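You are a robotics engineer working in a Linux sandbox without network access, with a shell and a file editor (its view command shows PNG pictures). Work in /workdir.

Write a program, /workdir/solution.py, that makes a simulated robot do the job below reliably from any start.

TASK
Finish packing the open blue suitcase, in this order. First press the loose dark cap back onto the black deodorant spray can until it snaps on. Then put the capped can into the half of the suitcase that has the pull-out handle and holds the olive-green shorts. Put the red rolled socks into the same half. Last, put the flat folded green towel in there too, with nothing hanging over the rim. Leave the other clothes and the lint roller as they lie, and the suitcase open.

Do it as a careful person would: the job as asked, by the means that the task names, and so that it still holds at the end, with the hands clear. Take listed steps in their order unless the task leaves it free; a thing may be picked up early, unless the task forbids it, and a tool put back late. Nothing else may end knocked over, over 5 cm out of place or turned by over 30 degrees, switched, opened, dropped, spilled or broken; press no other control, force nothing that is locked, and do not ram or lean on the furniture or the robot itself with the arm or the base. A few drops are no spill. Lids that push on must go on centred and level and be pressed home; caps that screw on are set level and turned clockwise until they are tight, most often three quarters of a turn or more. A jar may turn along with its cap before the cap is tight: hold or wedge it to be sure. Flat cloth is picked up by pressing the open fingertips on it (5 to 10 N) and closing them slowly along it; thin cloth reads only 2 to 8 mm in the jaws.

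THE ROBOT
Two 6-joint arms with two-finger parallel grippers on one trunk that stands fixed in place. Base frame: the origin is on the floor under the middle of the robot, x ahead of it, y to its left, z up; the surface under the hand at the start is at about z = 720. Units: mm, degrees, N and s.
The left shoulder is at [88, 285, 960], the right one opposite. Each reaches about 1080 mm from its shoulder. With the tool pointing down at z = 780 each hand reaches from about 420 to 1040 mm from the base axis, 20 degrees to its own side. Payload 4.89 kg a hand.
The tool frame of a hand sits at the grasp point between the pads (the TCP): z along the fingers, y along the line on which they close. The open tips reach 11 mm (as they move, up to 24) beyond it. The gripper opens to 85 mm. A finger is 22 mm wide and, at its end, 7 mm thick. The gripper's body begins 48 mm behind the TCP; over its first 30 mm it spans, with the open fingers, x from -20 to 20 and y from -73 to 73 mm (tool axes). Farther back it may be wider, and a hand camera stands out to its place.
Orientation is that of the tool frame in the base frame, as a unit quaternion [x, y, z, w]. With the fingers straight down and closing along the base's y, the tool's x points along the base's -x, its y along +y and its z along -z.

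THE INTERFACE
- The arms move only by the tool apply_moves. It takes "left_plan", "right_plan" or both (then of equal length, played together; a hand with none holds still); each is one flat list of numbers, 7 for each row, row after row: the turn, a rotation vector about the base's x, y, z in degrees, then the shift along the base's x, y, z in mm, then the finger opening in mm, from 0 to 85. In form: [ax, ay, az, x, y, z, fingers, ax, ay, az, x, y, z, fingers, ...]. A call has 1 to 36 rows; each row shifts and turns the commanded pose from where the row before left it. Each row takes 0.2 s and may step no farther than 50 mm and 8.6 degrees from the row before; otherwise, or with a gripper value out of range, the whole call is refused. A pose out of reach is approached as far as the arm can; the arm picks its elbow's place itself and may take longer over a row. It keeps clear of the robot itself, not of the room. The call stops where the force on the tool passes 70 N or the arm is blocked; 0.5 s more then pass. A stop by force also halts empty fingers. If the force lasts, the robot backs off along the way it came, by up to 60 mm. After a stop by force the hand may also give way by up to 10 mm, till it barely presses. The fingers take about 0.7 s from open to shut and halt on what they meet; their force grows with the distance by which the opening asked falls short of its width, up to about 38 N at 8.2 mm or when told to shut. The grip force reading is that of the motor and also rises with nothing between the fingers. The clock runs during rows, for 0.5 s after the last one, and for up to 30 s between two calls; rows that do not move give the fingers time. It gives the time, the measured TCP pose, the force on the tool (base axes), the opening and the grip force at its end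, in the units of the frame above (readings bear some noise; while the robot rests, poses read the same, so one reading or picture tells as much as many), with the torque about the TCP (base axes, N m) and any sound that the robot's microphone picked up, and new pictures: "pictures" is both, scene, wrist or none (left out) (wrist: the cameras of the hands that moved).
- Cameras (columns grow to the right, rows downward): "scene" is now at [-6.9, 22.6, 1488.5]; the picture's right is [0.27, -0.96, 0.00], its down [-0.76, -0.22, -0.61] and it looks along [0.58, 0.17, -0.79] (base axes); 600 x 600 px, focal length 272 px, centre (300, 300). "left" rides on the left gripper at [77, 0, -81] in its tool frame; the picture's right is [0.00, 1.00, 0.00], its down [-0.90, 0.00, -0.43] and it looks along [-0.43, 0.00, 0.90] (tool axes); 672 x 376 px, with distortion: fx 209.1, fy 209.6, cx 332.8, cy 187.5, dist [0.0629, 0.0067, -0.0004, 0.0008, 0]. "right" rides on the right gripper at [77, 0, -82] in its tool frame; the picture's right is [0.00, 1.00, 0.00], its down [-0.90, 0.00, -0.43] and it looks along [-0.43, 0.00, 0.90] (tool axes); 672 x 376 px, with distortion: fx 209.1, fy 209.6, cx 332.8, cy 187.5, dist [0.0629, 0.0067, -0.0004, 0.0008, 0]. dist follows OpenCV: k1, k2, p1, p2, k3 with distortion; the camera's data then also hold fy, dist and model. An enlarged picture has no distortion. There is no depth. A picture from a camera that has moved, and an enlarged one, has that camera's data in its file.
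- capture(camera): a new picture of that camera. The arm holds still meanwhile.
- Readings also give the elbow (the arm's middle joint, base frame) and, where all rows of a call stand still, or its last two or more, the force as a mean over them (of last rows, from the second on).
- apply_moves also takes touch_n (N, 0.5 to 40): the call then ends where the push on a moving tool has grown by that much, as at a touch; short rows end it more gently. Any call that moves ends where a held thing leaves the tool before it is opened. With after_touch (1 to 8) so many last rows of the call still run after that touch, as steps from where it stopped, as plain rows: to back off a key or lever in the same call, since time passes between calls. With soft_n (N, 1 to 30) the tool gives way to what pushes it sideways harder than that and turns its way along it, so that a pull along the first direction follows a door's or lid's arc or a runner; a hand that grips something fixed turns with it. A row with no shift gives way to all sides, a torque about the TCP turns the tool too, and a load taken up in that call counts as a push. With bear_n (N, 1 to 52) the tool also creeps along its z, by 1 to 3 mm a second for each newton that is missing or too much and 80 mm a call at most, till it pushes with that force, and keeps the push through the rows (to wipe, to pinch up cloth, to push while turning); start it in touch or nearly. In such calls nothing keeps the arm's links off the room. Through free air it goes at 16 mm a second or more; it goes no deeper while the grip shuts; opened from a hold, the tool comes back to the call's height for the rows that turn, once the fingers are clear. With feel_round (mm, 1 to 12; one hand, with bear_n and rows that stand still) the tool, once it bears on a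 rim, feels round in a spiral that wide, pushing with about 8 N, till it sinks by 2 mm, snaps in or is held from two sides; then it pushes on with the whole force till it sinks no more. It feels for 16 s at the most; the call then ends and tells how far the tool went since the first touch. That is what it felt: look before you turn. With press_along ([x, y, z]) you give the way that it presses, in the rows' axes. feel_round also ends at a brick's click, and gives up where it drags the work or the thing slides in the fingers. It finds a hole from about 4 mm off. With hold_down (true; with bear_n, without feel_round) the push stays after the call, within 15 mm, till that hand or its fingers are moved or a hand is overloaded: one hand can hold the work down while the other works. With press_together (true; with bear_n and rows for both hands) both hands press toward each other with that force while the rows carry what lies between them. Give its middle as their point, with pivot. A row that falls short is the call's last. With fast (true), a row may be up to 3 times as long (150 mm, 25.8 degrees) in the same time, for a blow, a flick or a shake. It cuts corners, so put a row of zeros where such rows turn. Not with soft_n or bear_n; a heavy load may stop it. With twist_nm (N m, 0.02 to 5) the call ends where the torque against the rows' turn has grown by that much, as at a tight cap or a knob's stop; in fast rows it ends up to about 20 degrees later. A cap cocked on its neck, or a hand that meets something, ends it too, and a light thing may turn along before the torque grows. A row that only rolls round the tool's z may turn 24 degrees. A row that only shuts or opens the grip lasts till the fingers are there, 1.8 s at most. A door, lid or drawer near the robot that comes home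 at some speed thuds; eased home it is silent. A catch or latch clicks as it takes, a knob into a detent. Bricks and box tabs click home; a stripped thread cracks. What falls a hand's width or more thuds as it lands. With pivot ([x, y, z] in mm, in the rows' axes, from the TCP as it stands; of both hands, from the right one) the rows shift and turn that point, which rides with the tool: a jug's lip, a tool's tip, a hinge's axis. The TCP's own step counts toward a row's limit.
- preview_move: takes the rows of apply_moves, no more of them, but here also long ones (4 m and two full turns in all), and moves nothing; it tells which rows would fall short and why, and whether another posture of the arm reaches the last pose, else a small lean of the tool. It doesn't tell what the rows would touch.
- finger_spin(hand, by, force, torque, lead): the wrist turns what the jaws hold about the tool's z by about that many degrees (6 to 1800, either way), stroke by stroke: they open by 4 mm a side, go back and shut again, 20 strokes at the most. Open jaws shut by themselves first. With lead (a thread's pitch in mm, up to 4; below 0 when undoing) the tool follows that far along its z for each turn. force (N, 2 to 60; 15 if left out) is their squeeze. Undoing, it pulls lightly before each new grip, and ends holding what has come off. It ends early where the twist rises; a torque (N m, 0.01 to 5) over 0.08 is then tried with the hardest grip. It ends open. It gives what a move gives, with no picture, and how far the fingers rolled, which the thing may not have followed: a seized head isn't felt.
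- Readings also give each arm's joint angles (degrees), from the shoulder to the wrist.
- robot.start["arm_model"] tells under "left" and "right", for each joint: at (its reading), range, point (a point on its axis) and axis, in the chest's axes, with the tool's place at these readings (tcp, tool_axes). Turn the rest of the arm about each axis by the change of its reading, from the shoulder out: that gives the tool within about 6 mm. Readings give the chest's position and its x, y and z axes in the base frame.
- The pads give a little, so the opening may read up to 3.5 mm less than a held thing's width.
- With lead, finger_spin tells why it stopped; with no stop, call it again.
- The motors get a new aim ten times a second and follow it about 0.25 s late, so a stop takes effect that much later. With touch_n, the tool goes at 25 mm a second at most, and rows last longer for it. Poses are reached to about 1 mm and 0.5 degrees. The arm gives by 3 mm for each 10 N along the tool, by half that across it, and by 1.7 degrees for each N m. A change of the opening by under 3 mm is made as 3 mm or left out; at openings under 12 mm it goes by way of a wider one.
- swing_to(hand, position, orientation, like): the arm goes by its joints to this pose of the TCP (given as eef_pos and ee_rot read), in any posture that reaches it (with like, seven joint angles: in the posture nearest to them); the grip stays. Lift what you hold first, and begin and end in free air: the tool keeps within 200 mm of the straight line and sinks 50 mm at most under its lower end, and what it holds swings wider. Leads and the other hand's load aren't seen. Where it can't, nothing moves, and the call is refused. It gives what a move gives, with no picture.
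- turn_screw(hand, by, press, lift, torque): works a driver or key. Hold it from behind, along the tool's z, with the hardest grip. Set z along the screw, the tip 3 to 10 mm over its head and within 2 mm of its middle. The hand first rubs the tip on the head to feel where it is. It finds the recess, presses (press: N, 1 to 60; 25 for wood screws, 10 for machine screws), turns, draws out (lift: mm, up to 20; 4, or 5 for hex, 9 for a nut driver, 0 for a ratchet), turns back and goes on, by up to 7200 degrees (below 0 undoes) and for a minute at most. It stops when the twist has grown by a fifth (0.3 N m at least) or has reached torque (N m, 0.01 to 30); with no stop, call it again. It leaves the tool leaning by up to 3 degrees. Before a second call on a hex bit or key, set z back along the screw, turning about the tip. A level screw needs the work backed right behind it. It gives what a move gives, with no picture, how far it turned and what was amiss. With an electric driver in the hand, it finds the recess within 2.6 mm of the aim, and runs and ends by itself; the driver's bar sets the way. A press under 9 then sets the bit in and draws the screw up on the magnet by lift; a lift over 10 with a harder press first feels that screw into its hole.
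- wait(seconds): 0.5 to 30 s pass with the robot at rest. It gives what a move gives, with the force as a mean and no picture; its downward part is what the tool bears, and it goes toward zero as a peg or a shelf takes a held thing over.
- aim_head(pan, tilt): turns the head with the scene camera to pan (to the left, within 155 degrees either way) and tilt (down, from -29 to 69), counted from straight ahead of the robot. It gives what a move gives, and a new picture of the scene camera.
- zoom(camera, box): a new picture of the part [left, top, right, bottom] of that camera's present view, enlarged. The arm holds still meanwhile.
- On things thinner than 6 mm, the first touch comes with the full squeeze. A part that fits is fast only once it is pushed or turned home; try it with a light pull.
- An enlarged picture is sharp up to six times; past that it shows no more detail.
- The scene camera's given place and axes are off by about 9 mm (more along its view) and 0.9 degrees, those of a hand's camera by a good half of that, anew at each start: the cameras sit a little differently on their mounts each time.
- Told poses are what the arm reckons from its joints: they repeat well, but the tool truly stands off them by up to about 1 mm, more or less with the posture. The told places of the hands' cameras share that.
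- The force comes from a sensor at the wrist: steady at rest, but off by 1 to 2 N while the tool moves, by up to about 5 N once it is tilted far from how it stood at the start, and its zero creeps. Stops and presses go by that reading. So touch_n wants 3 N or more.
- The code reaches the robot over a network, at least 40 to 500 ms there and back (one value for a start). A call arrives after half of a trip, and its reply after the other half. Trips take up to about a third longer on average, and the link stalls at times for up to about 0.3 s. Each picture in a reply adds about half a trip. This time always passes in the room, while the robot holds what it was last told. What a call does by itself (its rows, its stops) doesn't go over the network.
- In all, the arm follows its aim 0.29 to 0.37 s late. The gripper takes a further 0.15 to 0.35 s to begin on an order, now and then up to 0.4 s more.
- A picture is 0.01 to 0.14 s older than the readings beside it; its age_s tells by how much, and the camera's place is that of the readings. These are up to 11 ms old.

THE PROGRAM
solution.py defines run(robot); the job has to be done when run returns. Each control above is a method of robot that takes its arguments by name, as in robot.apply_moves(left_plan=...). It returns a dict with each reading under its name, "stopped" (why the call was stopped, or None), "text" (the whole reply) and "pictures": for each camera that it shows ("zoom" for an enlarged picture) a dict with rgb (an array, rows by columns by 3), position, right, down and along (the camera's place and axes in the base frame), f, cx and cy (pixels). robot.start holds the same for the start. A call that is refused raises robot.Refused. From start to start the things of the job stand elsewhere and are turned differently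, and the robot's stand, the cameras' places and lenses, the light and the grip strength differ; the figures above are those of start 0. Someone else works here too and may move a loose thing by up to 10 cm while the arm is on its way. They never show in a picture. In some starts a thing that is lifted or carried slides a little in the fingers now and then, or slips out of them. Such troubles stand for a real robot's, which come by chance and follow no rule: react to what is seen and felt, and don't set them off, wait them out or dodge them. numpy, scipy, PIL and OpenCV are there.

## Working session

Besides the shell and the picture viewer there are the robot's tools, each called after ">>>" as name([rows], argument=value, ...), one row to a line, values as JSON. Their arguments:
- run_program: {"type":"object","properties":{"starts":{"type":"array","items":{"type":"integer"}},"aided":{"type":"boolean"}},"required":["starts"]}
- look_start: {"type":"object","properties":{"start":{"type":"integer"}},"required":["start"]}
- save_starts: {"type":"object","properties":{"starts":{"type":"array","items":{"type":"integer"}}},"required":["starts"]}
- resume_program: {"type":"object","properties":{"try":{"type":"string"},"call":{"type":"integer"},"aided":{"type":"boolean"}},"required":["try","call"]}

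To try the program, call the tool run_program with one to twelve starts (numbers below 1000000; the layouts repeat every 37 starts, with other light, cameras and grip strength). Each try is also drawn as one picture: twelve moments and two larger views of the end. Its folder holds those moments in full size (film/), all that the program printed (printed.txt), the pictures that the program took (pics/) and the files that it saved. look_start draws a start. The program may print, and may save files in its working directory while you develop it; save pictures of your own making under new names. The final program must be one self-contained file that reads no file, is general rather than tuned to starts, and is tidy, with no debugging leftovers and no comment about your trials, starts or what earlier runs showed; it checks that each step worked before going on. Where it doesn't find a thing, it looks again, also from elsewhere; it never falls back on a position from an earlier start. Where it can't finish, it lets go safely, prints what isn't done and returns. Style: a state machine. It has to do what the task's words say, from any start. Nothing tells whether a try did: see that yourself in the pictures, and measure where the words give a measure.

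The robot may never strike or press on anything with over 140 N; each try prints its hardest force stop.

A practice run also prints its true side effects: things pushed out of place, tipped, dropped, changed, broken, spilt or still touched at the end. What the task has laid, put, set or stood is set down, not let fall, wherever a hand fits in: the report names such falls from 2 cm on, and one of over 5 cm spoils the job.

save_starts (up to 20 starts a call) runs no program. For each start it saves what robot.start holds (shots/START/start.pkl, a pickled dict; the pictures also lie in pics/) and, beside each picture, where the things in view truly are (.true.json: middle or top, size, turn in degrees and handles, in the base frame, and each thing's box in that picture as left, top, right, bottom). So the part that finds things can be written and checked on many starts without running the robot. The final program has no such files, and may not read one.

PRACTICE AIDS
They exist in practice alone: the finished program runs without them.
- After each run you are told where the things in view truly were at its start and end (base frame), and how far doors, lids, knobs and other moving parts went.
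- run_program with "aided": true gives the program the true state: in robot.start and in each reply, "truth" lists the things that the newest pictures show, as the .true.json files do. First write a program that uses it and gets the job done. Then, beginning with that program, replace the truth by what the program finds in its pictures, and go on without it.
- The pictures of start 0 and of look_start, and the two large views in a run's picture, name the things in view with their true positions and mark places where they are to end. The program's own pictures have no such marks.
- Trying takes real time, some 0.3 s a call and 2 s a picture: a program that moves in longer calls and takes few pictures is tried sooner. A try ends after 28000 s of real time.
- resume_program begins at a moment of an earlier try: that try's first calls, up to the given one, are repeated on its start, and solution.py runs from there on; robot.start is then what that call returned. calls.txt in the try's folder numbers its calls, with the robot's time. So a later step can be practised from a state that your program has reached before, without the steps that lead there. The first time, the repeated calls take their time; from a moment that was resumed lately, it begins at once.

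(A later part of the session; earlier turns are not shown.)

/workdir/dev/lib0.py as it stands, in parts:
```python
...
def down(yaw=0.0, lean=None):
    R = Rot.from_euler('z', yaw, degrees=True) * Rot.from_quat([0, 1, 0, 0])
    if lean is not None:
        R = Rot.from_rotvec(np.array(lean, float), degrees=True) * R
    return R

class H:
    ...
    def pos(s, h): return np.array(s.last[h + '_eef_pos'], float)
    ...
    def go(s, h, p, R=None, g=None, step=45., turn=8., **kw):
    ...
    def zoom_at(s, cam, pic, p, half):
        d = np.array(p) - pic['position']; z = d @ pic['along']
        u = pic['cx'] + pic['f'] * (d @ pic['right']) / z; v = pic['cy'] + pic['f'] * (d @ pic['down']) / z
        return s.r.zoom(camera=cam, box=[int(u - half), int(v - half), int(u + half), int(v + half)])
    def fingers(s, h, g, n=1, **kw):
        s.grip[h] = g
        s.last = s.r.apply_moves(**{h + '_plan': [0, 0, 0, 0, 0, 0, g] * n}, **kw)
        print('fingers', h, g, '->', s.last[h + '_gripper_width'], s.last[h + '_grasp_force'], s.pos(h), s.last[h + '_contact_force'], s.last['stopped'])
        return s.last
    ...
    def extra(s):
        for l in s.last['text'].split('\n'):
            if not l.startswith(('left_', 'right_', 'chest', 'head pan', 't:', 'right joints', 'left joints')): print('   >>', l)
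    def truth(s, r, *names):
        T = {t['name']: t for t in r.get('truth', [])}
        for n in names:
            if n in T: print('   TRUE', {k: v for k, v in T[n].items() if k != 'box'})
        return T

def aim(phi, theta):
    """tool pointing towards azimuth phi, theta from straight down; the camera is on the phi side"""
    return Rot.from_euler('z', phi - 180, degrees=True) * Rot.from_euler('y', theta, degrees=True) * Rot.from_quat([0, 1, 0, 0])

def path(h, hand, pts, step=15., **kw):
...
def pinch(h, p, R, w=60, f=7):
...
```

View /workdir/tmp/m.png

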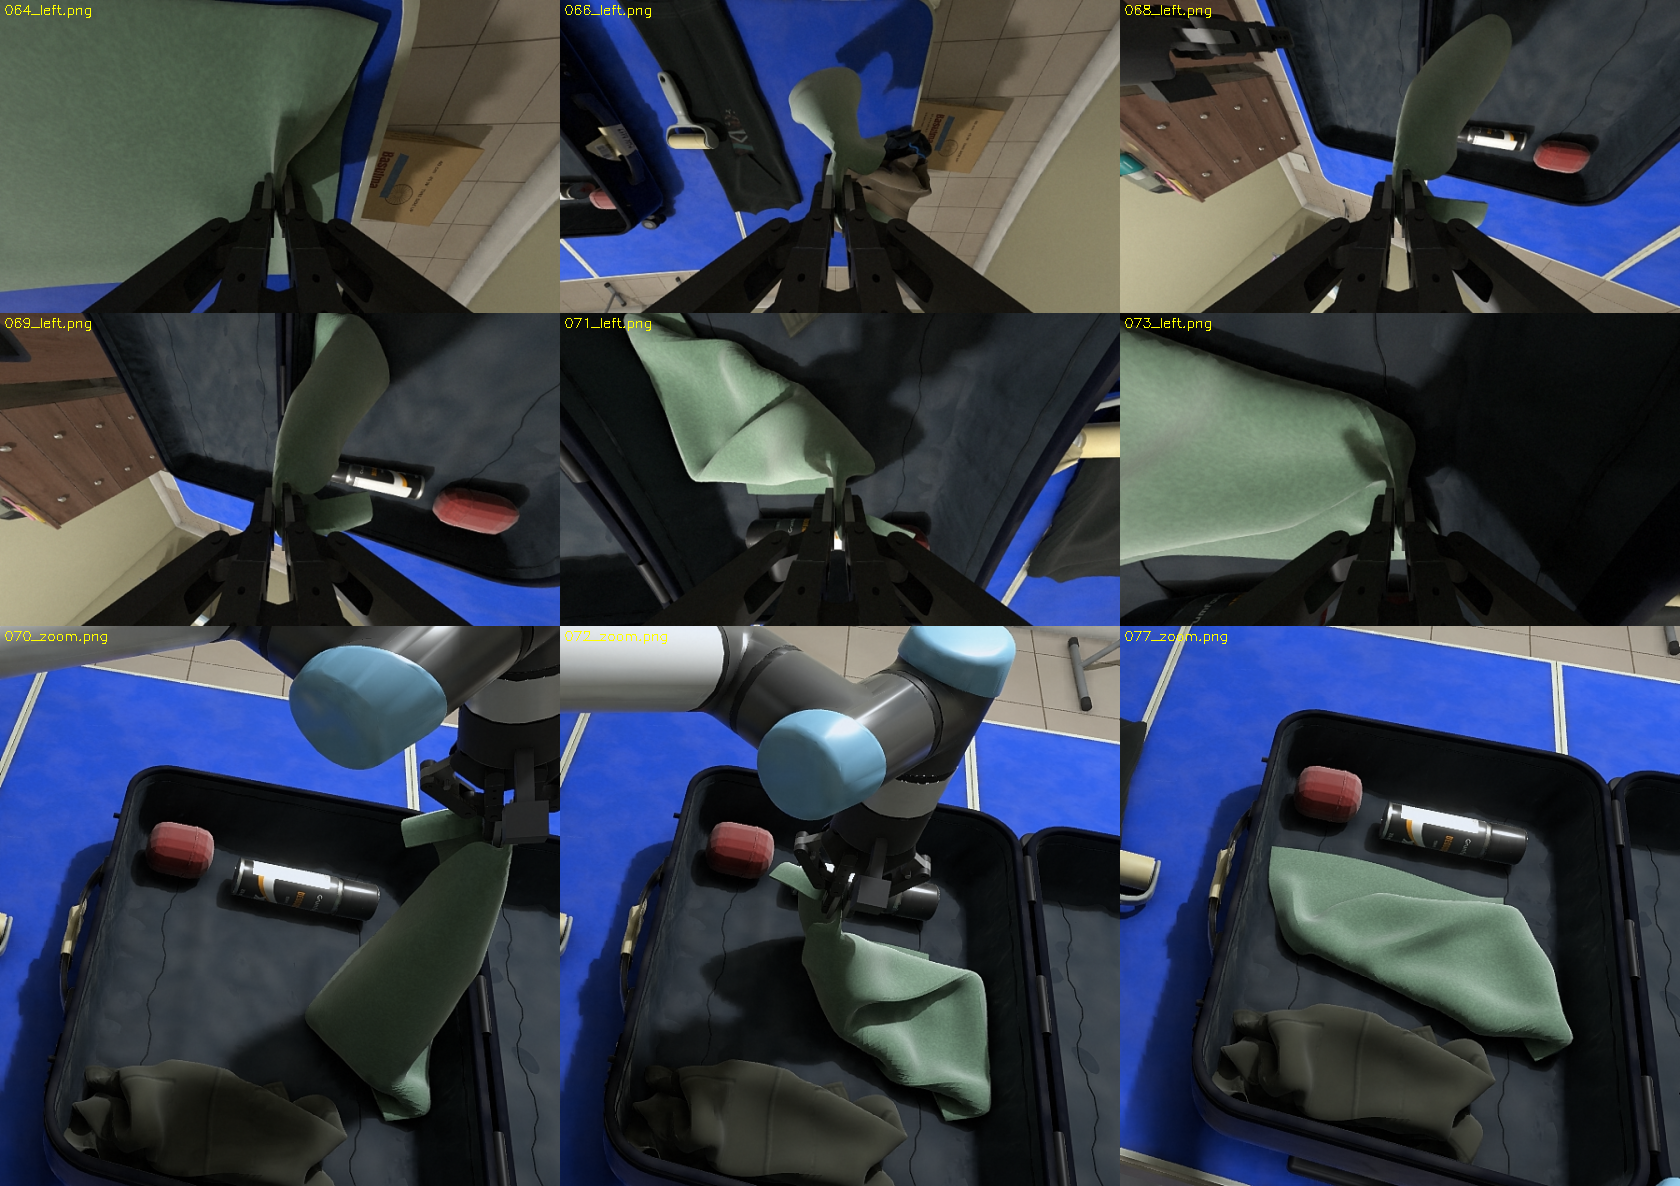

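```bash
cd /workdir; cat > dev/e6.py <<'E'
def run(robot):
    h = H(robot)
    T = {t['name']: t for t in robot.start['truth']}
    V = {242: 1, 281: 2, 229: 3, 283: 4, 244: 5}[int(T['deodorant can']['centre'][0])]
    print('VARIANT', V)
    sc = robot.start['pictures']['scene']
    h.go('right', [400, -620, 1050], down(0))
    far = aim(290, 25) * Rot.from_euler('z', 110, degrees=True)
    if V == 1: pinch(h, [350, 760], down(0), 56)
    if V == 2: pinch(h, [350, 782], down(0, [-9, 0, 0]), 56, 9)
    if V == 3: pinch(h, [350, 650], down(0), 56)
    if V == 4: pinch(h, [264, 650], down(-90), 28)
    if V == 5: pinch(h, [280, 765], down(-45), 48)
    p = h.pos('left')
    r = path(h, 'left', [([p[0] + 20, p[1] - 25, 850], None), ([420, 620, 1150], None)], 25, pictures='wrist'); h.truth(r, 'folded towel'); h.extra()
    if V in (1, 2):
        r = path(h, 'left', [([560, 250, 1180], None), ([560, -260, 1160], far)], 40, pictures='both'); h.truth(r, 'folded towel'); h.extra()
        h.zoom_at('scene', sc, [560, -130, 880], 100)
        r = path(h, 'left', [([560, -270, 1030], None), ([560, -240, 985], None), ([560, -130, 890], down(0)), ([560, -25, 785], down(0))], 15, pictures='wrist'); h.truth(r, 'folded towel'); h.extra()
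    if V == 3:
        r = path(h, 'left', [([560, 250, 1100], None), ([560, -150, 1050], None)], 40, pictures='both'); h.truth(r, 'folded towel'); h.extra()
        h.zoom_at('scene', sc, [560, -130, 880], 100)
        r = path(h, 'left', [([560, -150, 785], None)], 15, pictures='wrist'); h.truth(r, 'folded towel'); h.extra()
    if V == 4:
        r = path(h, 'left', [([600, 250, 1100], None), ([660, -130, 1080], None)], 40, pictures='both'); h.truth(r, 'folded towel'); h.extra()
        h.zoom_at('scene', sc, [560, -130, 880], 100)
        r = path(h, 'left', [([660, -130, 950], None), ([630, -130, 915], None), ([460, -130, 785], None)], 15, pictures='wrist'); h.truth(r, 'folded towel'); h.extra()
    if V == 5:
        r = path(h, 'left', [([560, 250, 1200], None), ([640, -230, 1200], aim(290, 25) * Rot.from_euler('z', 155, degrees=True))], 40, pictures='both'); h.truth(r, 'folded towel'); h.extra()
        h.zoom_at('scene', sc, [560, -130, 880], 100)
        r = path(h, 'left', [([650, -250, 1070], None), ([630, -220, 1020], None), ([550, -120, 900], down(-45)), ([470, -25, 785], None)], 15, pictures='wrist'); h.truth(r, 'folded towel'); h.extra()
    h.fingers('left', 45)
    r = path(h, 'left', [(h.pos('left') + [0, 0, 170], None), ([500, 400, 1050], None)], 45, pictures='both'); h.truth(r, 'folded towel'); h.extra()
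    h.zoom_at('scene', sc, [560, -130, 780], 100)
E
cat dev/lib0.py dev/e6.py > solution.py
```

```text
(no output)
```

>>> run_program(starts=[0,12,13,28,36], aided=true)

```text
start 0: the program ran to its end; ended at 40 s after 12 calls; force stops 0; side effects: none; picture: runs/009_start0/film.png
truly, at the start (base frame, mm): deodorant can middle [242.0, 136.0, 797.0], turned -142.0 degrees; suitcase middle [511.0, -134.0, 780.0], turned -90.0 degrees; clean rolled socks middle [700.0, 120.0, 748.0]; folded towel middle [352.0, 650.0, 725.0], its own corners [[457.0, 801.0, 723.0], [449.0, 799.0, 729.0], [450.0, 501.0, 728.0], [453.0, 503.0, 723.0]], 53% lying open; baggage label middle [528.0, 67.0, 816.0], its own corners [[497.0, 66.0, 794.0], [568.0, 69.0, 798.0], [537.0, 67.0, 829.0], [514.0, 67.0, 835.0]], 24% lying open; suitcase pull handle middle [407.0, -148.0, 734.0], slid to 0.0 (shut 0.0, open 400.0); olive shorts middle [331.0, -106.0, 770.0], its own corners (two of the hem, then the upper outer ends) [[258.0, 11.0, 792.0], [258.0, -207.0, 756.0], [416.0, -184.0, 747.0], [373.0, 26.0, 747.0]], the middle of its top edge [374.0, -105.0, 747.0], 27% lying open; back left castor middle [802.0, 11.0, 754.0], turned to 2.2 degrees (shut 0.0, open 360.0); back left wheel middle [822.0, 1.0, 754.0], turned to -0.0 degrees (shut 0.0, open 360.0); lid middle [350.0, 110.0, 741.0], turned -90.0 degrees; dirt-bike t-shirt middle [539.0, 327.0, 726.0], its own corners (two of the hem, then the upper outer ends) [[229.0, 272.0, 731.0], [228.0, 269.0, 727.0], [728.0, 295.0, 725.0], [708.0, 422.0, 732.0]], the middle of its top edge [808.0, 373.0, 722.0], 51% lying open; grey lint roller roll middle [532.0, 213.0, 748.0], turned to -0.7 degrees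 (shut 0.0, open 360.0)
truly, at the end (base frame, mm): deodorant can middle [242.0, 136.0, 797.0], turned -142.0 degrees; suitcase middle [511.0, -134.0, 780.0], turned -90.0 degrees; clean rolled socks middle [700.0, 120.0, 748.0]; folded towel middle [540.0, -160.0, 764.0], its own corners [[594.0, -200.0, 749.0], [641.0, -5.0, 749.0], [657.0, -246.0, 752.0], [507.0, -208.0, 749.0]], 47% lying open; lock-side suitcase hook middle [355.0, -760.0, 815.0], turned to 90.0 degrees (shut 0.0, open 90.0); suitcase lid middle [512.0, -553.0, 750.0], turned to 180.0 degrees (shut 0.0, open 180.0); dirt-bike t-shirt middle [539.0, 327.0, 726.0], its own corners (two of the hem, then the upper outer ends) [[229.0, 272.0, 731.0], [228.0, 269.0, 727.0], [728.0, 295.0, 725.0], [708.0, 422.0, 732.0]], the middle of its top edge [808.0, 373.0, 722.0], 51% lying open; grey lint roller roll middle [532.0, 213.0, 748.0], turned to -0.7 degrees (shut 0.0, open 360.0); lint roller middle [455.0, 208.0, 745.0], turned -86.0 degrees; baggage label middle [528.0, 67.0, 816.0], its own corners [[497.0, 66.0, 794.0], [568.0, 69.0, 798.0], [537.0, 67.0, 829.0], [514.0, 67.0, 835.0]], 24% lying open; wheel-side suitcase hook middle [710.0, -760.0, 815.0], turned to 90.0 degrees (shut 0.0, open 90.0); lid middle [350.0, 110.0, 741.0], turned -90.0 degrees
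truly, parts that move: suitcase pull handle slides from 0 (shut) to 400 (open) mm: 0 at the start, 0 to 0 on the way, 0 at the end; back left castor turns from 0 (shut) to 360 (open) degrees: 2.2 at the start, 2.2 to 2.2 on the way, 2.2 at the end; back left wheel turns from 0 (shut) to 360 (open) degrees: -0 at the start, -0 to -0 on the way, -0 at the end; grey lint roller roll turns from 0 (shut) to 360 (open) degrees: -0.7 at the start, -0.7 to -0.7 on the way, -0.7 at the end; suitcase lid turns from 0 (shut) to 180 (open) degrees: 180 at the start, 180 to 180 on the way, 180 at the end; pull handle release button slides from 0 (shut) to 4 (open) mm: -0 at the start, -0 to -0 on the way, -0 at the end; lock-side suitcase hook turns from 0 (shut) to 90 (open) degrees: 90 at the start, 90 to 90 on the way, 90 at the end; wheel-side suitcase hook turns from 0 (shut) to 90 (open) degrees: 90 at the start, 90 to 90 on the way, 90 at the end
ow 7 (left hand): the force on the tool changed by as much as was asked; the commanded pose now lies on the row's line, as far along as the tool got
go left [350. 760. 730.] -> [350.7 760.1 747.2] rot err 0.62 J [-66.7, 23.8, 0.0, 132.9, 156.9, 90.3, -66.4] F [-0.3, -0.3, 2.7] w 56.2 t 9.5
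[351.  760.4 750.7] 4.6 37.7 [-0.9, -1.0, 7.6]
   TRUE {'name': 'folded towel', 'centre': [357.0, 672.0, 727.0], 'corners': [[456.0, 527.0, 723.0], [449.0, 818.0, 723.0], [263.0, 805.0, 740.0], [249.0, 531.0, 724.0]], 'top_z': 752.0, 'own_corners': [[449.0, 818.0, 723.0], [430.0, 814.0, 729.0], [452.0, 535.0, 729.0], [456.0, 527.0, 723.0]], 'lies_open': 0.47}
path left [ 420.  620. 1150.] -> [ 419.4  619.7 1147.8] [-47.9, -14.0, 0.0, 101.5, 87.6, 90.3, -47.6] [0.0, 0.3, -0.7] 4.2 19.7
   TRUE {'name': 'folded towel', 'centre': [412.0, 617.0, 965.0], 'corners': [[525.0, 595.0, 901.0], [483.0, 716.0, 887.0], [330.0, 650.0, 798.0], [377.0, 524.0, 834.0]], 'top_z': 1143.0, 'own_corners': [[483.0, 716.0, 887.0], [487.0, 608.0, 1078.0], [525.0, 595.0, 901.0], [329.0, 597.0, 746.0]], 'lies_open': 0.2}
path left [ 560. -260. 1160.] -> [ 560.8 -258.8 1159.6] [41.1, 36.3, 0.0, 48.1, 106.6, 78.6, 43.4] [1.5, 1.8, 0.2] 4.2 25.9
   TRUE {'name': 'folded towel', 'centre': [563.0, -274.0, 976.0], 'corners': [[647.0, -238.0, 922.0], [480.0, -214.0, 836.0], [495.0, -291.0, 850.0], [616.0, -346.0, 884.0]], 'top_z': 1156.0, 'own_corners': [[636.0, -228.0, 888.0], [633.0, -269.0, 1092.0], [639.0, -298.0, 909.0], [502.0, -293.0, 752.0]], 'lies_open': 0.17}
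path left [560. -25. 785.] -> [559.6 -25.  785.1] [30.0, 38.8, 0.0, 93.6, 132.2, 89.5, 30.0] [0.0, -0.4, 0.2] 4.2 34.3
   TRUE {'name': 'folded towel', 'centre': [542.0, -159.0, 766.0], 'corners': [[647.0, -4.0, 770.0], [520.0, -14.0, 763.0], [432.0, -221.0, 759.0], [529.0, -306.0, 755.0]], 'top_z': 801.0, 'own_corners': [[594.0, -200.0, 749.0], [640.0, -2.0, 749.0], [657.0, -245.0, 753.0], [507.0, -208.0, 748.0]], 'lies_open': 0.45}
fingers left 45 -> 44.8 0.2 [559.7 -25.  785.4] [0.1, 0.1, 0.3] None
path left [ 500.  400. 1050.] -> [ 499.3  399.7 1050.4] [-15.3, -8.4, 0.0, 111.3, 102.5, 89.6, -15.3] [0.1, -0.6, 0.1] 44.8 40.0
   TRUE {'name': 'folded towel', 'centre': [540.0, -160.0, 764.0], 'corners': [[641.0, 20.0, 749.0], [540.0, 5.0, 752.0], [442.0, -251.0, 778.0], [657.0, -246.0, 752.0]], 'top_z': 802.0, 'own_corners': [[594.0, -200.0, 749.0], [641.0, -5.0, 749.0], [657.0, -246.0, 752.0], [507.0, -208.0, 749.0]], 'lies_open': 0.47}

start 12: the program ran to its end; ended at 38 s after 12 calls; force stops 0; side effects: none; picture: runs/009_start12/film.png
truly, at the start (base frame, mm): deodorant can middle [281.0, 124.0, 797.0], turned 161.0 degrees; suitcase middle [511.0, -134.0, 780.0], turned -90.0 degrees; clean rolled socks middle [700.0, 120.0, 748.0]; folded towel middle [352.0, 650.0, 725.0], its own corners [[457.0, 801.0, 723.0], [449.0, 799.0, 729.0], [450.0, 501.0, 728.0], [453.0, 503.0, 723.0]], 53% lying open; baggage label middle [528.0, 67.0, 816.0], its own corners [[497.0, 66.0, 794.0], [568.0, 69.0, 798.0], [537.0, 67.0, 829.0], [514.0, 67.0, 835.0]], 24% lying open; suitcase pull handle middle [407.0, -148.0, 734.0], slid to 0.0 (shut 0.0, open 400.0); olive shorts middle [331.0, -106.0, 770.0], its own corners (two of the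 hem, then the upper outer ends) [[258.0, 11.0, 792.0], [258.0, -207.0, 756.0], [416.0, -184.0, 747.0], [373.0, 26.0, 747.0]], the middle of its top edge [374.0, -105.0, 747.0], 27% lying open; grey lint roller roll middle [532.0, 213.0, 748.0], turned to -0.7 degrees (shut 0.0, open 360.0); lint roller middle [455.0, 208.0, 745.0], turned -86.0 degrees; dirt-bike t-shirt middle [539.0, 327.0, 726.0], its own corners (two of the hem, then the upper outer ends) [[229.0, 272.0, 731.0], [228.0, 269.0, 727.0], [728.0, 295.0, 725.0], [708.0, 422.0, 732.0]], the middle of its top edge [808.0, 373.0, 722.0], 51% lying open; first lock dial middle [328.0, 52.0, 782.0], turned to 144.0 degrees (shut 0.0, open 324.0)
truly, at the end (base frame, mm): deodorant can middle [281.0, 124.0, 797.0], turned 161.0 degrees; suitcase middle [511.0, -134.0, 780.0], turned -90.0 degrees; clean rolled socks middle [700.0, 120.0, 748.0]; folded towel middle [545.0, -134.0, 760.0], its own corners [[642.0, -62.0, 749.0], [658.0, 3.0, 749.0], [637.0, -185.0, 749.0], [519.0, -172.0, 749.0]], 40% lying open; lock-side suitcase hook middle [355.0, -760.0, 815.0], turned to 90.0 degrees (shut 0.0, open 90.0); suitcase lid middle [512.0, -553.0, 750.0], turned to 180.0 degrees (shut 0.0, open 180.0); dirt-bike t-shirt middle [539.0, 327.0, 726.0], its own corners (two of the hem, then the upper outer ends) [[229.0, 272.0, 731.0], [228.0, 269.0, 727.0], [728.0, 295.0, 725.0], [708.0, 422.0, 732.0]], the middle of its top edge [808.0, 373.0, 722.0], 51% lying open; grey lint roller roll middle [532.0, 213.0, 748.0], turned to -0.7 degrees (shut 0.0, open 360.0); lint roller middle [455.0, 208.0, 745.0], turned -86.0 degrees; baggage label middle [528.0, 67.0, 816.0], its own corners [[497.0, 66.0, 794.0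], [568.0, 69.0, 798.0], [537.0, 67.0, 829.0], [514.0, 67.0, 835.0]], 24% lying open; wheel-side suitcase hook middle [710.0, -760.0, 815.0], turned to 90.0 degrees (shut 0.0, open 90.0); lid middle [350.0, 110.0, 741.0], turned -90.0 degrees
truly, parts that move: suitcase pull handle slides from 0 (shut) to 400 (open) mm: 0 at the start, 0 to 0 on the way, 0 at the end; grey lint roller roll turns from 0 (shut) to 360 (open) degrees: -0.7 at the start, -0.7 to -0.7 on the way, -0.7 at the end; first lock dial turns from 0 (shut) to 324 (open) degrees: 144 at the start, 144 to 144 on the way, 144 at the end; suitcase lid turns from 0 (shut) to 180 (open) degrees: 180 at the start, 180 to 180 on the way, 180 at the end; pull handle release button slides from 0 (shut) to 4 (open) mm: -0 at the start, -0 to -0 on the way, -0 at the end; lock-side suitcase hook turns from 0 (shut) to 90 (open) degrees: 90 at the start, 90 to 90 on the way, 90 at the end; wheel-side suitcase hook turns from 0 (shut) to 90 (open) degrees: 90 at the start, 90 to 90 on the way, 90 at the end
 8 (left hand): the force on the tool changed by as much as was asked; the commanded pose now lies on the row's line, as far along as the tool got
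go left [350. 782. 730.] -> [350.  781.9 745.1] rot err 0.42 J [-69.9, 26.0, 0.0, 125.1, 142.8, 86.7, -69.8] F [0.3, 0.5, -0.4] w 56.4 t 10.1
[350.7 782.2 749.3] 10.4 18.4 [0.1, -1.7, 8.3]
   TRUE {'name': 'folded towel', 'centre': [352.0, 670.0, 726.0], 'corners': [[452.0, 524.0, 723.0], [433.0, 817.0, 727.0], [264.0, 822.0, 724.0], [242.0, 523.0, 723.0]], 'top_z': 750.0, 'own_corners': [[427.0, 810.0, 723.0], [433.0, 817.0, 727.0], [449.0, 522.0, 728.0], [452.0, 524.0, 723.0]], 'lies_open': 0.49}
path left [ 420.  620. 1150.] -> [ 418.6  619.7 1146.1] [-51.5, -11.1, 0.0, 98.1, 79.9, 84.7, -51.5] [0.3, 0.2, -1.2] 8.4 20.1
   TRUE {'name': 'folded towel', 'centre': [403.0, 609.0, 1005.0], 'corners': [[507.0, 620.0, 1077.0], [384.0, 680.0, 976.0], [324.0, 633.0, 1100.0], [400.0, 536.0, 880.0]], 'top_z': 1146.0, 'own_corners': [[488.0, 623.0, 1050.0], [464.0, 673.0, 1093.0], [474.0, 641.0, 859.0], [371.0, 636.0, 840.0]], 'lies_open': 0.15}
path left [ 560. -260. 1160.] -> [ 559.9 -259.5 1159.9] [41.1, 36.2, 0.0, 48.2, 106.6, 78.4, 43.5] [1.0, 0.6, -2.5] 8.0 25.5
   TRUE {'name': 'folded towel', 'centre': [554.0, -281.0, 1018.0], 'corners': [[655.0, -280.0, 1052.0], [640.0, -244.0, 1104.0], [487.0, -219.0, 1116.0], [504.0, -346.0, 876.0]], 'top_z': 1163.0, 'own_corners': [[640.0, -263.0, 1071.0], [600.0, -215.0, 1100.0], [641.0, -249.0, 882.0], [512.0, -260.0, 852.0]], 'lies_open': 0.17}
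path left [560. -25. 785.] -> [560.4 -25.6 786.4] [30.0, 38.7, 0.0, 93.6, 132.4, 89.7, 30.1] [0.0, 0.1, 0.1] 7.6 33.2
   TRUE {'name': 'folded towel', 'centre': [546.0, -134.0, 761.0], 'corners': [[597.0, -258.0, 752.0], [647.0, 3.0, 749.0], [467.0, 2.0, 755.0], [483.0, -272.0, 749.0]], 'top_z': 789.0, 'own_corners': [[641.0, -61.0, 749.0], [647.0, 3.0, 749.0], [637.0, -185.0, 749.0], [519.0, -172.0, 748.0]], 'lies_open': 0.38}
fingers left 45 -> 44.8 0.0 [560.3 -25.5 786.2] [0.8, 0.0, -0.3] None
path left [ 500.  400. 1050.] -> [ 499.2  399.6 1050. ] [-15.2, -8.5, 0.0, 111.5, 102.9, 89.8, -15.1] [-0.2, 0.4, -0.1] 44.8 38.2
   TRUE {'name': 'folded towel', 'centre': [545.0, -134.0, 760.0], 'corners': [[597.0, -258.0, 750.0], [658.0, 3.0, 749.0], [454.0, 0.0, 749.0], [483.0, -273.0, 749.0]], 'top_z': 789.0, 'own_corners': [[642.0, -62.0, 749.0], [658.0, 3.0, 749.0], [637.0, -185.0, 749.0], [519.0, -172.0, 749.0]], 'lies_open': 0.4}

start 13: the program ran to its end; ended at 43 s after 12 calls; force stops 0; side effects: none; picture: runs/009_start13/film.png
truly, at the start (base frame, mm): deodorant can middle [229.0, 136.0, 797.0], turned 115.0 degrees; suitcase middle [511.0, -134.0, 780.0], turned -90.0 degrees; clean rolled socks middle [700.0, 120.0, 748.0]; folded towel middle [352.0, 650.0, 725.0], its own corners [[457.0, 801.0, 723.0], [449.0, 799.0, 729.0], [450.0, 501.0, 728.0], [453.0, 503.0, 723.0]], 53% lying open; baggage label middle [528.0, 67.0, 816.0], its own corners [[497.0, 66.0, 794.0], [568.0, 69.0, 798.0], [537.0, 67.0, 829.0], [514.0, 67.0, 835.0]], 24% lying open; suitcase pull handle middle [407.0, -148.0, 734.0], slid to 0.0 (shut 0.0, open 400.0); olive shorts middle [331.0, -106.0, 770.0], its own corners (two of the hem, then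 the upper outer ends) [[258.0, 11.0, 792.0], [258.0, -207.0, 756.0], [416.0, -184.0, 747.0], [373.0, 26.0, 747.0]], the middle of its top edge [374.0, -105.0, 747.0], 27% lying open; dirt-bike t-shirt middle [539.0, 327.0, 726.0], its own corners (two of the hem, then the upper outer ends) [[229.0, 272.0, 731.0], [228.0, 269.0, 727.0], [728.0, 295.0, 725.0], [708.0, 422.0, 732.0]], the middle of its top edge [808.0, 373.0, 722.0], 51% lying open; flower-print t-shirt middle [716.0, 660.0, 739.0], its own corners (two of the hem, then the upper outer ends) [[741.0, 697.0, 727.0], [588.0, 736.0, 761.0], [625.0, 617.0, 742.0], [873.0, 687.0, 732.0]], the middle of its top edge [860.0, 597.0, 722.0], 22% lying open; grey lint roller roll middle [532.0, 213.0, 748.0], turned to -0.7 degrees (shut 0.0, open 360.0); trousers middle [718.0, 760.0, 769.0], its own corners (two of the hem, then the upper outer ends) [[580.0, 622.0, 786.0], [757.0, 588.0, 801.0], [800.0, 796.0, 740.0], [599.0, 892.0, 735.0]], the middle of its top edge [750.0, 834.0, 769.0], 21% lying open; lint roller middle [455.0, 208.0, 745.0], turned -86.0 degrees; back left castor middle [802.0, 11.0, 754.0], turned to 2.2 degrees (shut 0.0, open 360.0); back left wheel middle [822.0, 1.0, 754.0], turned to -0.0 degrees (shut 0.0, open 360.0)
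truly, at the end (base frame, mm): deodorant can middle [229.0, 136.0, 797.0], turned 115.0 degrees; suitcase middle [511.0, -134.0, 780.0], turned -90.0 degrees; clean rolled socks middle [700.0, 120.0, 748.0]; folded towel middle [545.0, -155.0, 767.0], its own corners [[625.0, -91.0, 749.0], [629.0, -116.0, 751.0], [615.0, -163.0, 749.0], [568.0, -142.0, 748.0]], 25% lying open; lock-side suitcase hook middle [355.0, -760.0, 815.0], turned to 90.0 degrees (shut 0.0, open 90.0); dirt-bike t-shirt middle [539.0, 327.0, 726.0], its own corners (two of the hem, then the upper outer ends) [[229.0, 272.0, 731.0], [228.0, 269.0, 727.0], [728.0, 295.0, 725.0], [708.0, 422.0, 732.0]], the middle of its top edge [808.0, 373.0, 722.0], 51% lying open; suitcase lid middle [512.0, -553.0, 750.0], turned to 180.0 degrees (shut 0.0, open 180.0); grey lint roller roll middle [532.0, 213.0, 748.0], turned to -0.7 degrees (shut 0.0, open 360.0); lint roller middle [455.0, 208.0, 745.0], turned -86.0 degrees; baggage label middle [528.0, 67.0, 816.0], its own corners [[497.0, 66.0, 794.0], [568.0, 69.0, 798.0], [537.0, 67.0, 829.0], [514.0, 67.0, 835.0]], 24% lying open; wheel-side suitcase hook middle [710.0, -760.0, 815.0], turned to 90.0 degrees (shut 0.0, open 90.0); lid middle [350.0, 110.0, 741.0], turned -90.0 degrees
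truly, parts that move: suitcase pull handle slides from 0 (shut) to 400 (open) mm: 0 at the start, 0 to 0 on the way, 0 at the end; grey lint roller roll turns from 0 (shut) to 360 (open) degrees: -0.7 at the start, -0.7 to -0.7 on the way, -0.7 at the end; back left castor turns from 0 (shut) to 360 (open) degrees: 2.2 at the start, 2.2 to 2.2 on the way, 2.2 at the end; back left wheel turns from 0 (shut) to 360 (open) degrees: -0 at the start, -0 to -0 on the way, -0 at the end; suitcase lid turns from 0 (shut) to 180 (open) degrees: 180 at the start, 180 to 180 on the way, 180 at the end; pull handle release button slides from 0 (shut) to 4 (open) mm: -0 at the start, -0 to -0 on the way, -0 at the end; lid inner wheel turns from 0 (shut) to 360 (open) degrees: 0 at the start, 0 to 0 on the way, 0 at the end; lock-side suitcase hook turns from 0 (shut) to 90 (open) degrees: 90 at the start, 90 to 90 on the way, 90 at the end
on the tool changed by as much as was asked; the commanded pose now lies on the row's line, as far along as the tool got
go left [350. 650. 730.] -> [350.1 650.2 747.4] rot err 0.11 J [-59.6, 18.0, 0.0, 145.2, 163.2, 90.0, -59.6] F [-0.2, -1.1, 4.2] w 56.3 t 9.2
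[350.3 650.2 750.8] 6.7 19.7 [-1.6, 1.5, 7.3]
   TRUE {'name': 'folded towel', 'centre': [352.0, 647.0, 727.0], 'corners': [[449.0, 520.0, 723.0], [459.0, 774.0, 723.0], [249.0, 777.0, 723.0], [252.0, 515.0, 723.0]], 'top_z': 754.0, 'own_corners': [[459.0, 774.0, 723.0], [451.0, 771.0, 729.0], [446.0, 518.0, 728.0], [449.0, 520.0, 723.0]], 'lies_open': 0.44}
path left [ 420.  620. 1150.] -> [ 419.1  619.7 1148.1] [-47.9, -14.1, 0.0, 101.5, 87.6, 90.3, -48.0] [-0.2, -0.6, -1.0] 5.9 25.5
   TRUE {'name': 'folded towel', 'centre': [409.0, 616.0, 1057.0], 'corners': [[516.0, 606.0, 1121.0], [422.0, 686.0, 1017.0], [318.0, 623.0, 1114.0], [391.0, 540.0, 1027.0]], 'top_z': 1149.0, 'own_corners': [[462.0, 651.0, 956.0], [480.0, 638.0, 983.0], [470.0, 606.0, 981.0], [434.0, 621.0, 948.0]], 'lies_open': 0.14}
path left [ 560. -150. 1050.] -> [ 560.4 -151.2 1050.6] [38.7, 37.2, 0.0, 53.6, 90.5, 90.2, 38.6] [0.1, -0.2, -0.8] 5.9 30.6
   TRUE {'name': 'folded towel', 'centre': [549.0, -153.0, 959.0], 'corners': [[658.0, -161.0, 1023.0], [564.0, -82.0, 921.0], [460.0, -147.0, 1017.0], [532.0, -230.0, 929.0]], 'top_z': 1052.0, 'own_corners': [[599.0, -116.0, 858.0], [620.0, -132.0, 885.0], [611.0, -162.0, 883.0], [571.0, -147.0, 850.0]], 'lies_open': 0.13}
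path left [ 560. -150.  785.] -> [ 561.2 -150.1  790.7] [38.5, 48.3, 0.0, 74.2, 122.2, 90.0, 38.5] [-1.5, 0.1, 14.6] 5.9 35.3
   TRUE {'name': 'folded towel', 'centre': [547.0, -158.0, 765.0], 'corners': [[650.0, -213.0, 769.0], [626.0, -95.0, 749.0], [480.0, -101.0, 798.0], [467.0, -247.0, 749.0]], 'top_z': 807.0, 'own_corners': [[626.0, -95.0, 749.0], [631.0, -119.0, 757.0], [615.0, -164.0, 749.0], [569.0, -146.0, 747.0]], 'lies_open': 0.24}
fingers left 45 -> 44.8 0.0 [ 561.7 -150.9  794.9] [-0.2, -0.4, 0.5] None
path left [ 500.  400. 1050.] -> [ 498.7  402.1 1038.4] [-15.3, -8.2, 0.0, 113.0, 104.8, 90.1, -15.4] [-0.3, -0.5, -0.2] 45.1 42.7
   TRUE {'name': 'folded towel', 'centre': [545.0, -155.0, 767.0], 'corners': [[654.0, -212.0, 767.0], [625.0, -91.0, 749.0], [468.0, -98.0, 797.0], [468.0, -248.0, 749.0]], 'top_z': 806.0, 'own_corners': [[625.0, -91.0, 749.0], [629.0, -116.0, 751.0], [615.0, -163.0, 749.0], [568.0, -142.0, 748.0]], 'lies_open': 0.25}

start 28: the program ran to its end; ended at 42 s after 12 calls; force stops 0; side effects: none; picture: runs/009_start28/film.png
truly, at the start (base frame, mm): deodorant can middle [283.0, 140.0, 797.0], turned -164.0 degrees; suitcase middle [511.0, -134.0, 780.0], turned -90.0 degrees; clean rolled socks middle [700.0, 120.0, 748.0]; folded towel middle [352.0, 650.0, 725.0], its own corners [[457.0, 801.0, 723.0], [449.0, 799.0, 729.0], [450.0, 501.0, 728.0], [453.0, 503.0, 723.0]], 53% lying open; baggage label middle [528.0, 67.0, 816.0], its own corners [[497.0, 66.0, 794.0], [568.0, 69.0, 798.0], [537.0, 67.0, 829.0], [514.0, 67.0, 835.0]], 24% lying open; grey lint roller roll middle [532.0, 213.0, 748.0], turned to -0.7 degrees (shut 0.0, open 360.0); dirt-bike t-shirt middle [539.0, 327.0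, 726.0], its own corners (two of the hem, then the upper outer ends) [[229.0, 272.0, 731.0], [228.0, 269.0, 727.0], [728.0, 295.0, 725.0], [708.0, 422.0, 732.0]], the middle of its top edge [808.0, 373.0, 722.0], 51% lying open; lint roller middle [455.0, 208.0, 745.0], turned -86.0 degrees; suitcase pull handle middle [407.0, -148.0, 734.0], slid to 0.0 (shut 0.0, open 400.0); olive shorts middle [331.0, -106.0, 770.0], its own corners (two of the hem, then the upper outer ends) [[258.0, 11.0, 792.0], [258.0, -207.0, 756.0], [416.0, -184.0, 747.0], [373.0, 26.0, 747.0]], the middle of its top edge [374.0, -105.0, 747.0], 27% lying open; back left castor middle [802.0, 11.0, 754.0], turned to 2.2 degrees (shut 0.0, open 360.0); back left wheel middle [822.0, 1.0, 754.0], turned to -0.0 degrees (shut 0.0, open 360.0)
truly, at the end (base frame, mm): deodorant can middle [283.0, 140.0, 797.0], turned -164.0 degrees; suitcase middle [511.0, -134.0, 780.0], turned -90.0 degrees; clean rolled socks middle [700.0, 120.0, 748.0]; folded towel middle [348.0, 650.0, 725.0], its own corners [[453.0, 799.0, 723.0], [446.0, 796.0, 729.0], [448.0, 504.0, 728.0], [451.0, 506.0, 723.0]], 53% lying open; lock-side suitcase hook middle [355.0, -760.0, 815.0], turned to 90.0 degrees (shut 0.0, open 90.0); suitcase lid middle [512.0, -553.0, 750.0], turned to 180.0 degrees (shut 0.0, open 180.0); dirt-bike t-shirt middle [539.0, 327.0, 726.0], its own corners (two of the hem, then the upper outer ends) [[229.0, 272.0, 731.0], [228.0, 269.0, 727.0], [728.0, 295.0, 725.0], [708.0, 422.0, 732.0]], the middle of its top edge [808.0, 373.0, 722.0], 51% lying open; grey lint roller roll middle [532.0, 213.0, 748.0], turned to -0.7 degrees (shut 0.0, open 360.0); lint roller middle [455.0, 208.0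, 745.0], turned -86.0 degrees; baggage label middle [528.0, 67.0, 816.0], its own corners [[497.0, 66.0, 794.0], [568.0, 69.0, 798.0], [537.0, 67.0, 829.0], [514.0, 67.0, 835.0]], 24% lying open; wheel-side suitcase hook middle [710.0, -760.0, 815.0], turned to 90.0 degrees (shut 0.0, open 90.0); lid middle [350.0, 110.0, 741.0], turned -90.0 degrees
truly, parts that move: grey lint roller roll turns from 0 (shut) to 360 (open) degrees: -0.7 at the start, -0.7 to -0.7 on the way, -0.7 at the end; suitcase pull handle slides from 0 (shut) to 400 (open) mm: 0 at the start, 0 to 0 on the way, 0 at the end; back left castor turns from 0 (shut) to 360 (open) degrees: 2.2 at the start, 2.2 to 2.2 on the way, 2.2 at the end; back left wheel turns from 0 (shut) to 360 (open) degrees: -0 at the start, -0 to -0 on the way, -0 at the end; suitcase lid turns from 0 (shut) to 180 (open) degrees: 180 at the start, 180 to 180 on the way, 180 at the end; back right wheel turns from 0 (shut) to 360 (open) degrees: 0 at the start, 0 to 0 on the way, 0 at the end; lid inner castor turns from 0 (shut) to 360 (open) degrees: 1.9 at the start, 1.9 to 1.9 on the way, 1.9 at the end; pull handle release button slides from 0 (shut) to 4 (open) mm: -0 at the start, -0 to -0 on the way, -0 at the end
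32 J [-74.3, 12.4, 0.0, 155.0, 167.5, 90.0, -164.0] F [-1.0, 0.5, 2.8] w 27.5 t 10.0
[264.3 650.6 750.3] 3.5 5.0 [-0.8, 1.7, 7.2]
   TRUE {'name': 'folded towel', 'centre': [349.0, 650.0, 725.0], 'corners': [[451.0, 506.0, 723.0], [454.0, 799.0, 723.0], [242.0, 798.0, 723.0], [241.0, 500.0, 723.0]], 'top_z': 731.0, 'own_corners': [[454.0, 799.0, 723.0], [446.0, 796.0, 729.0], [448.0, 504.0, 728.0], [451.0, 506.0, 723.0]], 'lies_open': 0.53}
STOP stopped in row 3 (left hand): the held thing left the tool; the commanded pose is now the measured one
path left [ 420.  620. 1150.] -> [275.  636.2 804.1] [-71.0, -3.3, 0.0, 152.9, 149.6, 90.2, -160.8] [0.2, 0.2, -0.6] 0.0 20.1
   TRUE {'name': 'folded towel', 'centre': [348.0, 650.0, 725.0], 'corners': [[451.0, 506.0, 723.0], [453.0, 799.0, 723.0], [242.0, 798.0, 723.0], [241.0, 499.0, 723.0]], 'top_z': 731.0, 'own_corners': [[453.0, 799.0, 723.0], [446.0, 796.0, 729.0], [448.0, 504.0, 728.0], [451.0, 506.0, 723.0]], 'lies_open': 0.53}
   >> stopped in row 3 (left hand): the held thing left the tool; the commanded pose is now the measured one
path left [ 660. -130. 1080.] -> [ 660.9 -129.5 1080.2] [32.9, 49.0, 0.0, 28.6, 77.5, 89.9, -56.9] [0.0, 0.2, 0.0] 0.0 26.9
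   TRUE {'name': 'folded towel', 'centre': [348.0, 650.0, 725.0], 'corners': [[451.0, 506.0, 723.0], [453.0, 799.0, 723.0], [242.0, 798.0, 723.0], [241.0, 499.0, 723.0]], 'top_z': 731.0, 'own_corners': [[453.0, 799.0, 723.0], [446.0, 796.0, 729.0], [448.0, 504.0, 728.0], [451.0, 506.0, 723.0]], 'lies_open': 0.53}
path left [ 460. -130.  785.] -> [ 459.9 -130.9  783.8] [42.6, 40.1, 0.0, 91.2, 131.2, 89.9, -47.2] [0.4, 0.3, 0.0] 0.0 34.8
   TRUE {'name': 'folded towel', 'centre': [348.0, 650.0, 725.0], 'corners': [[451.0, 506.0, 723.0], [453.0, 799.0, 723.0], [242.0, 798.0, 723.0], [241.0, 499.0, 723.0]], 'top_z': 731.0, 'own_corners': [[453.0, 799.0, 723.0], [446.0, 796.0, 729.0], [448.0, 504.0, 728.0], [451.0, 506.0, 723.0]], 'lies_open': 0.53}
fingers left 45 -> 44.8 0.1 [ 459.9 -130.9  783.7] [0.5, 0.2, -0.3] None
path left [ 500.  400. 1050.] -> [ 500.4  399.9 1049.8] [-15.2, -8.3, 0.0, 111.3, 102.8, 89.8, -105.0] [-0.1, 0.0, 0.1] 44.8 41.1
   TRUE {'name': 'folded towel', 'centre': [348.0, 650.0, 725.0], 'corners': [[451.0, 506.0, 723.0], [453.0, 799.0, 723.0], [242.0, 798.0, 723.0], [241.0, 499.0, 723.0]], 'top_z': 731.0, 'own_corners': [[453.0, 799.0, 723.0], [446.0, 796.0, 729.0], [448.0, 504.0, 728.0], [451.0, 506.0, 723.0]], 'lies_open': 0.53}

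start 36: the program ran to its end; ended at 48 s after 13 calls; force stops 0; side effects: none; picture: runs/009_start36/film.png
truly, at the start (base frame, mm): deodorant can middle [244.0, 122.0, 797.0], turned -85.0 degrees; suitcase middle [511.0, -134.0, 780.0], turned -90.0 degrees; clean rolled socks middle [700.0, 120.0, 748.0]; folded towel middle [352.0, 650.0, 725.0], its own corners [[457.0, 801.0, 723.0], [449.0, 799.0, 729.0], [450.0, 501.0, 728.0], [453.0, 503.0, 723.0]], 53% lying open; baggage label middle [528.0, 67.0, 816.0], its own corners [[497.0, 66.0, 794.0], [568.0, 69.0, 798.0], [537.0, 67.0, 829.0], [514.0, 67.0, 835.0]], 24% lying open; suitcase pull handle middle [407.0, -148.0, 734.0], slid to 0.0 (shut 0.0, open 400.0); dirt-bike t-shirt middle [539.0, 327.0, 726.0], its own corners (two of the hem, then the upper outer ends) [[229.0, 272.0, 731.0], [228.0, 269.0, 727.0], [728.0, 295.0, 725.0], [708.0, 422.0, 732.0]], the middle of its top edge [808.0, 373.0, 722.0], 51% lying open; olive shorts middle [331.0, -106.0, 770.0], its own corners (two of the hem, then the upper outer ends) [[258.0, 11.0, 792.0], [258.0, -207.0, 756.0], [416.0, -184.0, 747.0], [373.0, 26.0, 747.0]], the middle of its top edge [374.0, -105.0, 747.0], 27% lying open; grey lint roller roll middle [532.0, 213.0, 748.0], turned to -0.7 degrees (shut 0.0, open 360.0); lint roller middle [455.0, 208.0, 745.0], turned -86.0 degrees; back left castor middle [802.0, 11.0, 754.0], turned to 2.2 degrees (shut 0.0, open 360.0); back left wheel middle [822.0, 1.0, 754.0], turned to -0.0 degrees (shut 0.0, open 360.0)
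truly, at the end (base frame, mm): deodorant can middle [244.0, 122.0, 797.0], turned -85.0 degrees; suitcase middle [511.0, -134.0, 780.0], turned -90.0 degrees; clean rolled socks middle [700.0, 120.0, 748.0]; folded towel middle [544.0, -133.0, 760.0], its own corners [[486.0, -89.0, 749.0], [555.0, -110.0, 760.0], [655.0, -237.0, 764.0], [612.0, -221.0, 749.0]], 36% lying open; lock-side suitcase hook middle [355.0, -760.0, 815.0], turned to 90.0 degrees (shut 0.0, open 90.0); suitcase lid middle [512.0, -553.0, 750.0], turned to 180.0 degrees (shut 0.0, open 180.0); dirt-bike t-shirt middle [539.0, 327.0, 726.0], its own corners (two of the hem, then the upper outer ends) [[229.0, 272.0, 731.0], [228.0, 269.0, 727.0], [728.0, 295.0, 725.0], [708.0, 422.0, 732.0]], the middle of its top edge [808.0, 373.0, 722.0], 51% lying open; grey lint roller roll middle [532.0, 213.0, 748.0], turned to -0.7 degrees (shut 0.0, open 360.0); lint roller middle [455.0, 208.0, 745.0], turned -86.0 degrees; baggage label middle [528.0, 67.0, 816.0], its own corners [[497.0, 66.0, 794.0], [568.0, 69.0, 798.0], [537.0, 67.0, 829.0], [514.0, 67.0, 835.0]], 24% lying open; wheel-side suitcase hook middle [710.0, -760.0, 815.0], turned to 90.0 degrees (shut 0.0, open 90.0); lid middle [350.0, 110.0, 741.0], turned -90.0 degrees
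truly, parts that move: suitcase pull handle slides from 0 (shut) to 400 (open) mm: 0 at the start, 0 to 0 on the way, 0 at the end; grey lint roller roll turns from 0 (shut) to 360 (open) degrees: -0.7 at the start, -0.7 to -0.7 on the way, -0.7 at the end; back left castor turns from 0 (shut) to 360 (open) degrees: 2.2 at the start, 2.2 to 2.2 on the way, 2.2 at the end; back left wheel turns from 0 (shut) to 360 (open) degrees: -0 at the start, -0 to -0 on the way, -0 at the end; suitcase lid turns from 0 (shut) to 180 (open) degrees: 180 at the start, 180 to 180 on the way, 180 at the end; pull handle release button slides from 0 (shut) to 4 (open) mm: -0 at the start, -0 to -0 on the way, -0 at the end; back right wheel turns from 0 (shut) to 360 (open) degrees: 0 at the start, 0 to 0 on the way, 0 at the end; lock-side suitcase hook turns from 0 (shut) to 90 (open) degrees: 90 at the start, 90 to 90 on the way, 90 at the end
eft hand): the force on the tool changed by as much as was asked; the commanded pose now lies on the row's line, as far along as the tool got
go left [280. 765. 730.] -> [280.  765.5 749.2] rot err 0.14 J [-76.6, 20.5, 0.0, 138.9, 159.4, 89.9, -121.6] F [0.2, 0.0, 2.2] w 48.3 t 10.5
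[280.4 765.5 750.7] 6.8 10.9 [0.1, -0.1, 7.5]
   TRUE {'name': 'folded towel', 'centre': [349.0, 656.0, 726.0], 'corners': [[447.0, 508.0, 723.0], [437.0, 806.0, 723.0], [244.0, 803.0, 731.0], [237.0, 517.0, 723.0]], 'top_z': 741.0, 'own_corners': [[437.0, 806.0, 723.0], [430.0, 803.0, 729.0], [444.0, 506.0, 728.0], [447.0, 508.0, 723.0]], 'lies_open': 0.49}
path left [ 420.  620. 1150.] -> [ 418.7  619.1 1147.7] [-48.0, -14.1, 0.0, 101.5, 87.3, 90.2, -93.0] [-0.4, -0.2, -0.4] 6.1 25.7
   TRUE {'name': 'folded towel', 'centre': [427.0, 605.0, 976.0], 'corners': [[519.0, 574.0, 962.0], [387.0, 708.0, 902.0], [327.0, 619.0, 930.0], [438.0, 511.0, 883.0]], 'top_z': 1137.0, 'own_corners': [[327.0, 619.0, 930.0], [422.0, 642.0, 978.0], [481.0, 576.0, 842.0], [424.0, 602.0, 783.0]], 'lies_open': 0.16}
path left [ 640. -230. 1200.] -> [ 640.3 -228.7 1200.4] [35.5, 44.5, 0.0, 27.5, 93.2, 76.4, -6.8] [-0.3, 0.8, -0.2] 6.1 31.4
   TRUE {'name': 'folded towel', 'centre': [660.0, -263.0, 1034.0], 'corners': [[749.0, -294.0, 1031.0], [640.0, -172.0, 944.0], [543.0, -240.0, 971.0], [661.0, -359.0, 950.0]], 'top_z': 1195.0, 'own_corners': [[543.0, -240.0, 971.0], [666.0, -228.0, 1039.0], [718.0, -306.0, 911.0], [655.0, -288.0, 844.0]], 'lies_open': 0.17}
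path left [470. -25. 785.] -> [470.  -26.4 784.5] [34.6, 32.6, 0.0, 105.4, 138.0, 89.9, -10.2] [0.3, -1.1, 1.4] 6.1 41.9
   TRUE {'name': 'folded towel', 'centre': [544.0, -133.0, 760.0], 'corners': [[655.0, -237.0, 763.0], [525.0, 2.0, 755.0], [431.0, 8.0, 765.0], [514.0, -271.0, 771.0]], 'top_z': 793.0, 'own_corners': [[486.0, -89.0, 749.0], [555.0, -110.0, 760.0], [655.0, -237.0, 763.0], [612.0, -221.0, 749.0]], 'lies_open': 0.35}
fingers left 45 -> 45.2 0.0 [470.  -26.3 784.4] [0.1, -0.4, 0.3] None
path left [ 500.  400. 1050.] -> [ 498.7  399.9 1050.1] [-15.2, -8.6, 0.0, 111.5, 102.8, 89.8, -60.1] [-0.8, -0.5, 0.6] 44.9 47.4
   TRUE {'name': 'folded towel', 'centre': [544.0, -133.0, 760.0], 'corners': [[655.0, -237.0, 764.0], [530.0, 1.0, 751.0], [436.0, 12.0, 759.0], [511.0, -272.0, 767.0]], 'top_z': 791.0, 'own_corners': [[486.0, -89.0, 749.0], [555.0, -110.0, 760.0], [655.0, -237.0, 764.0], [612.0, -221.0, 749.0]], 'lies_open': 0.36}
```

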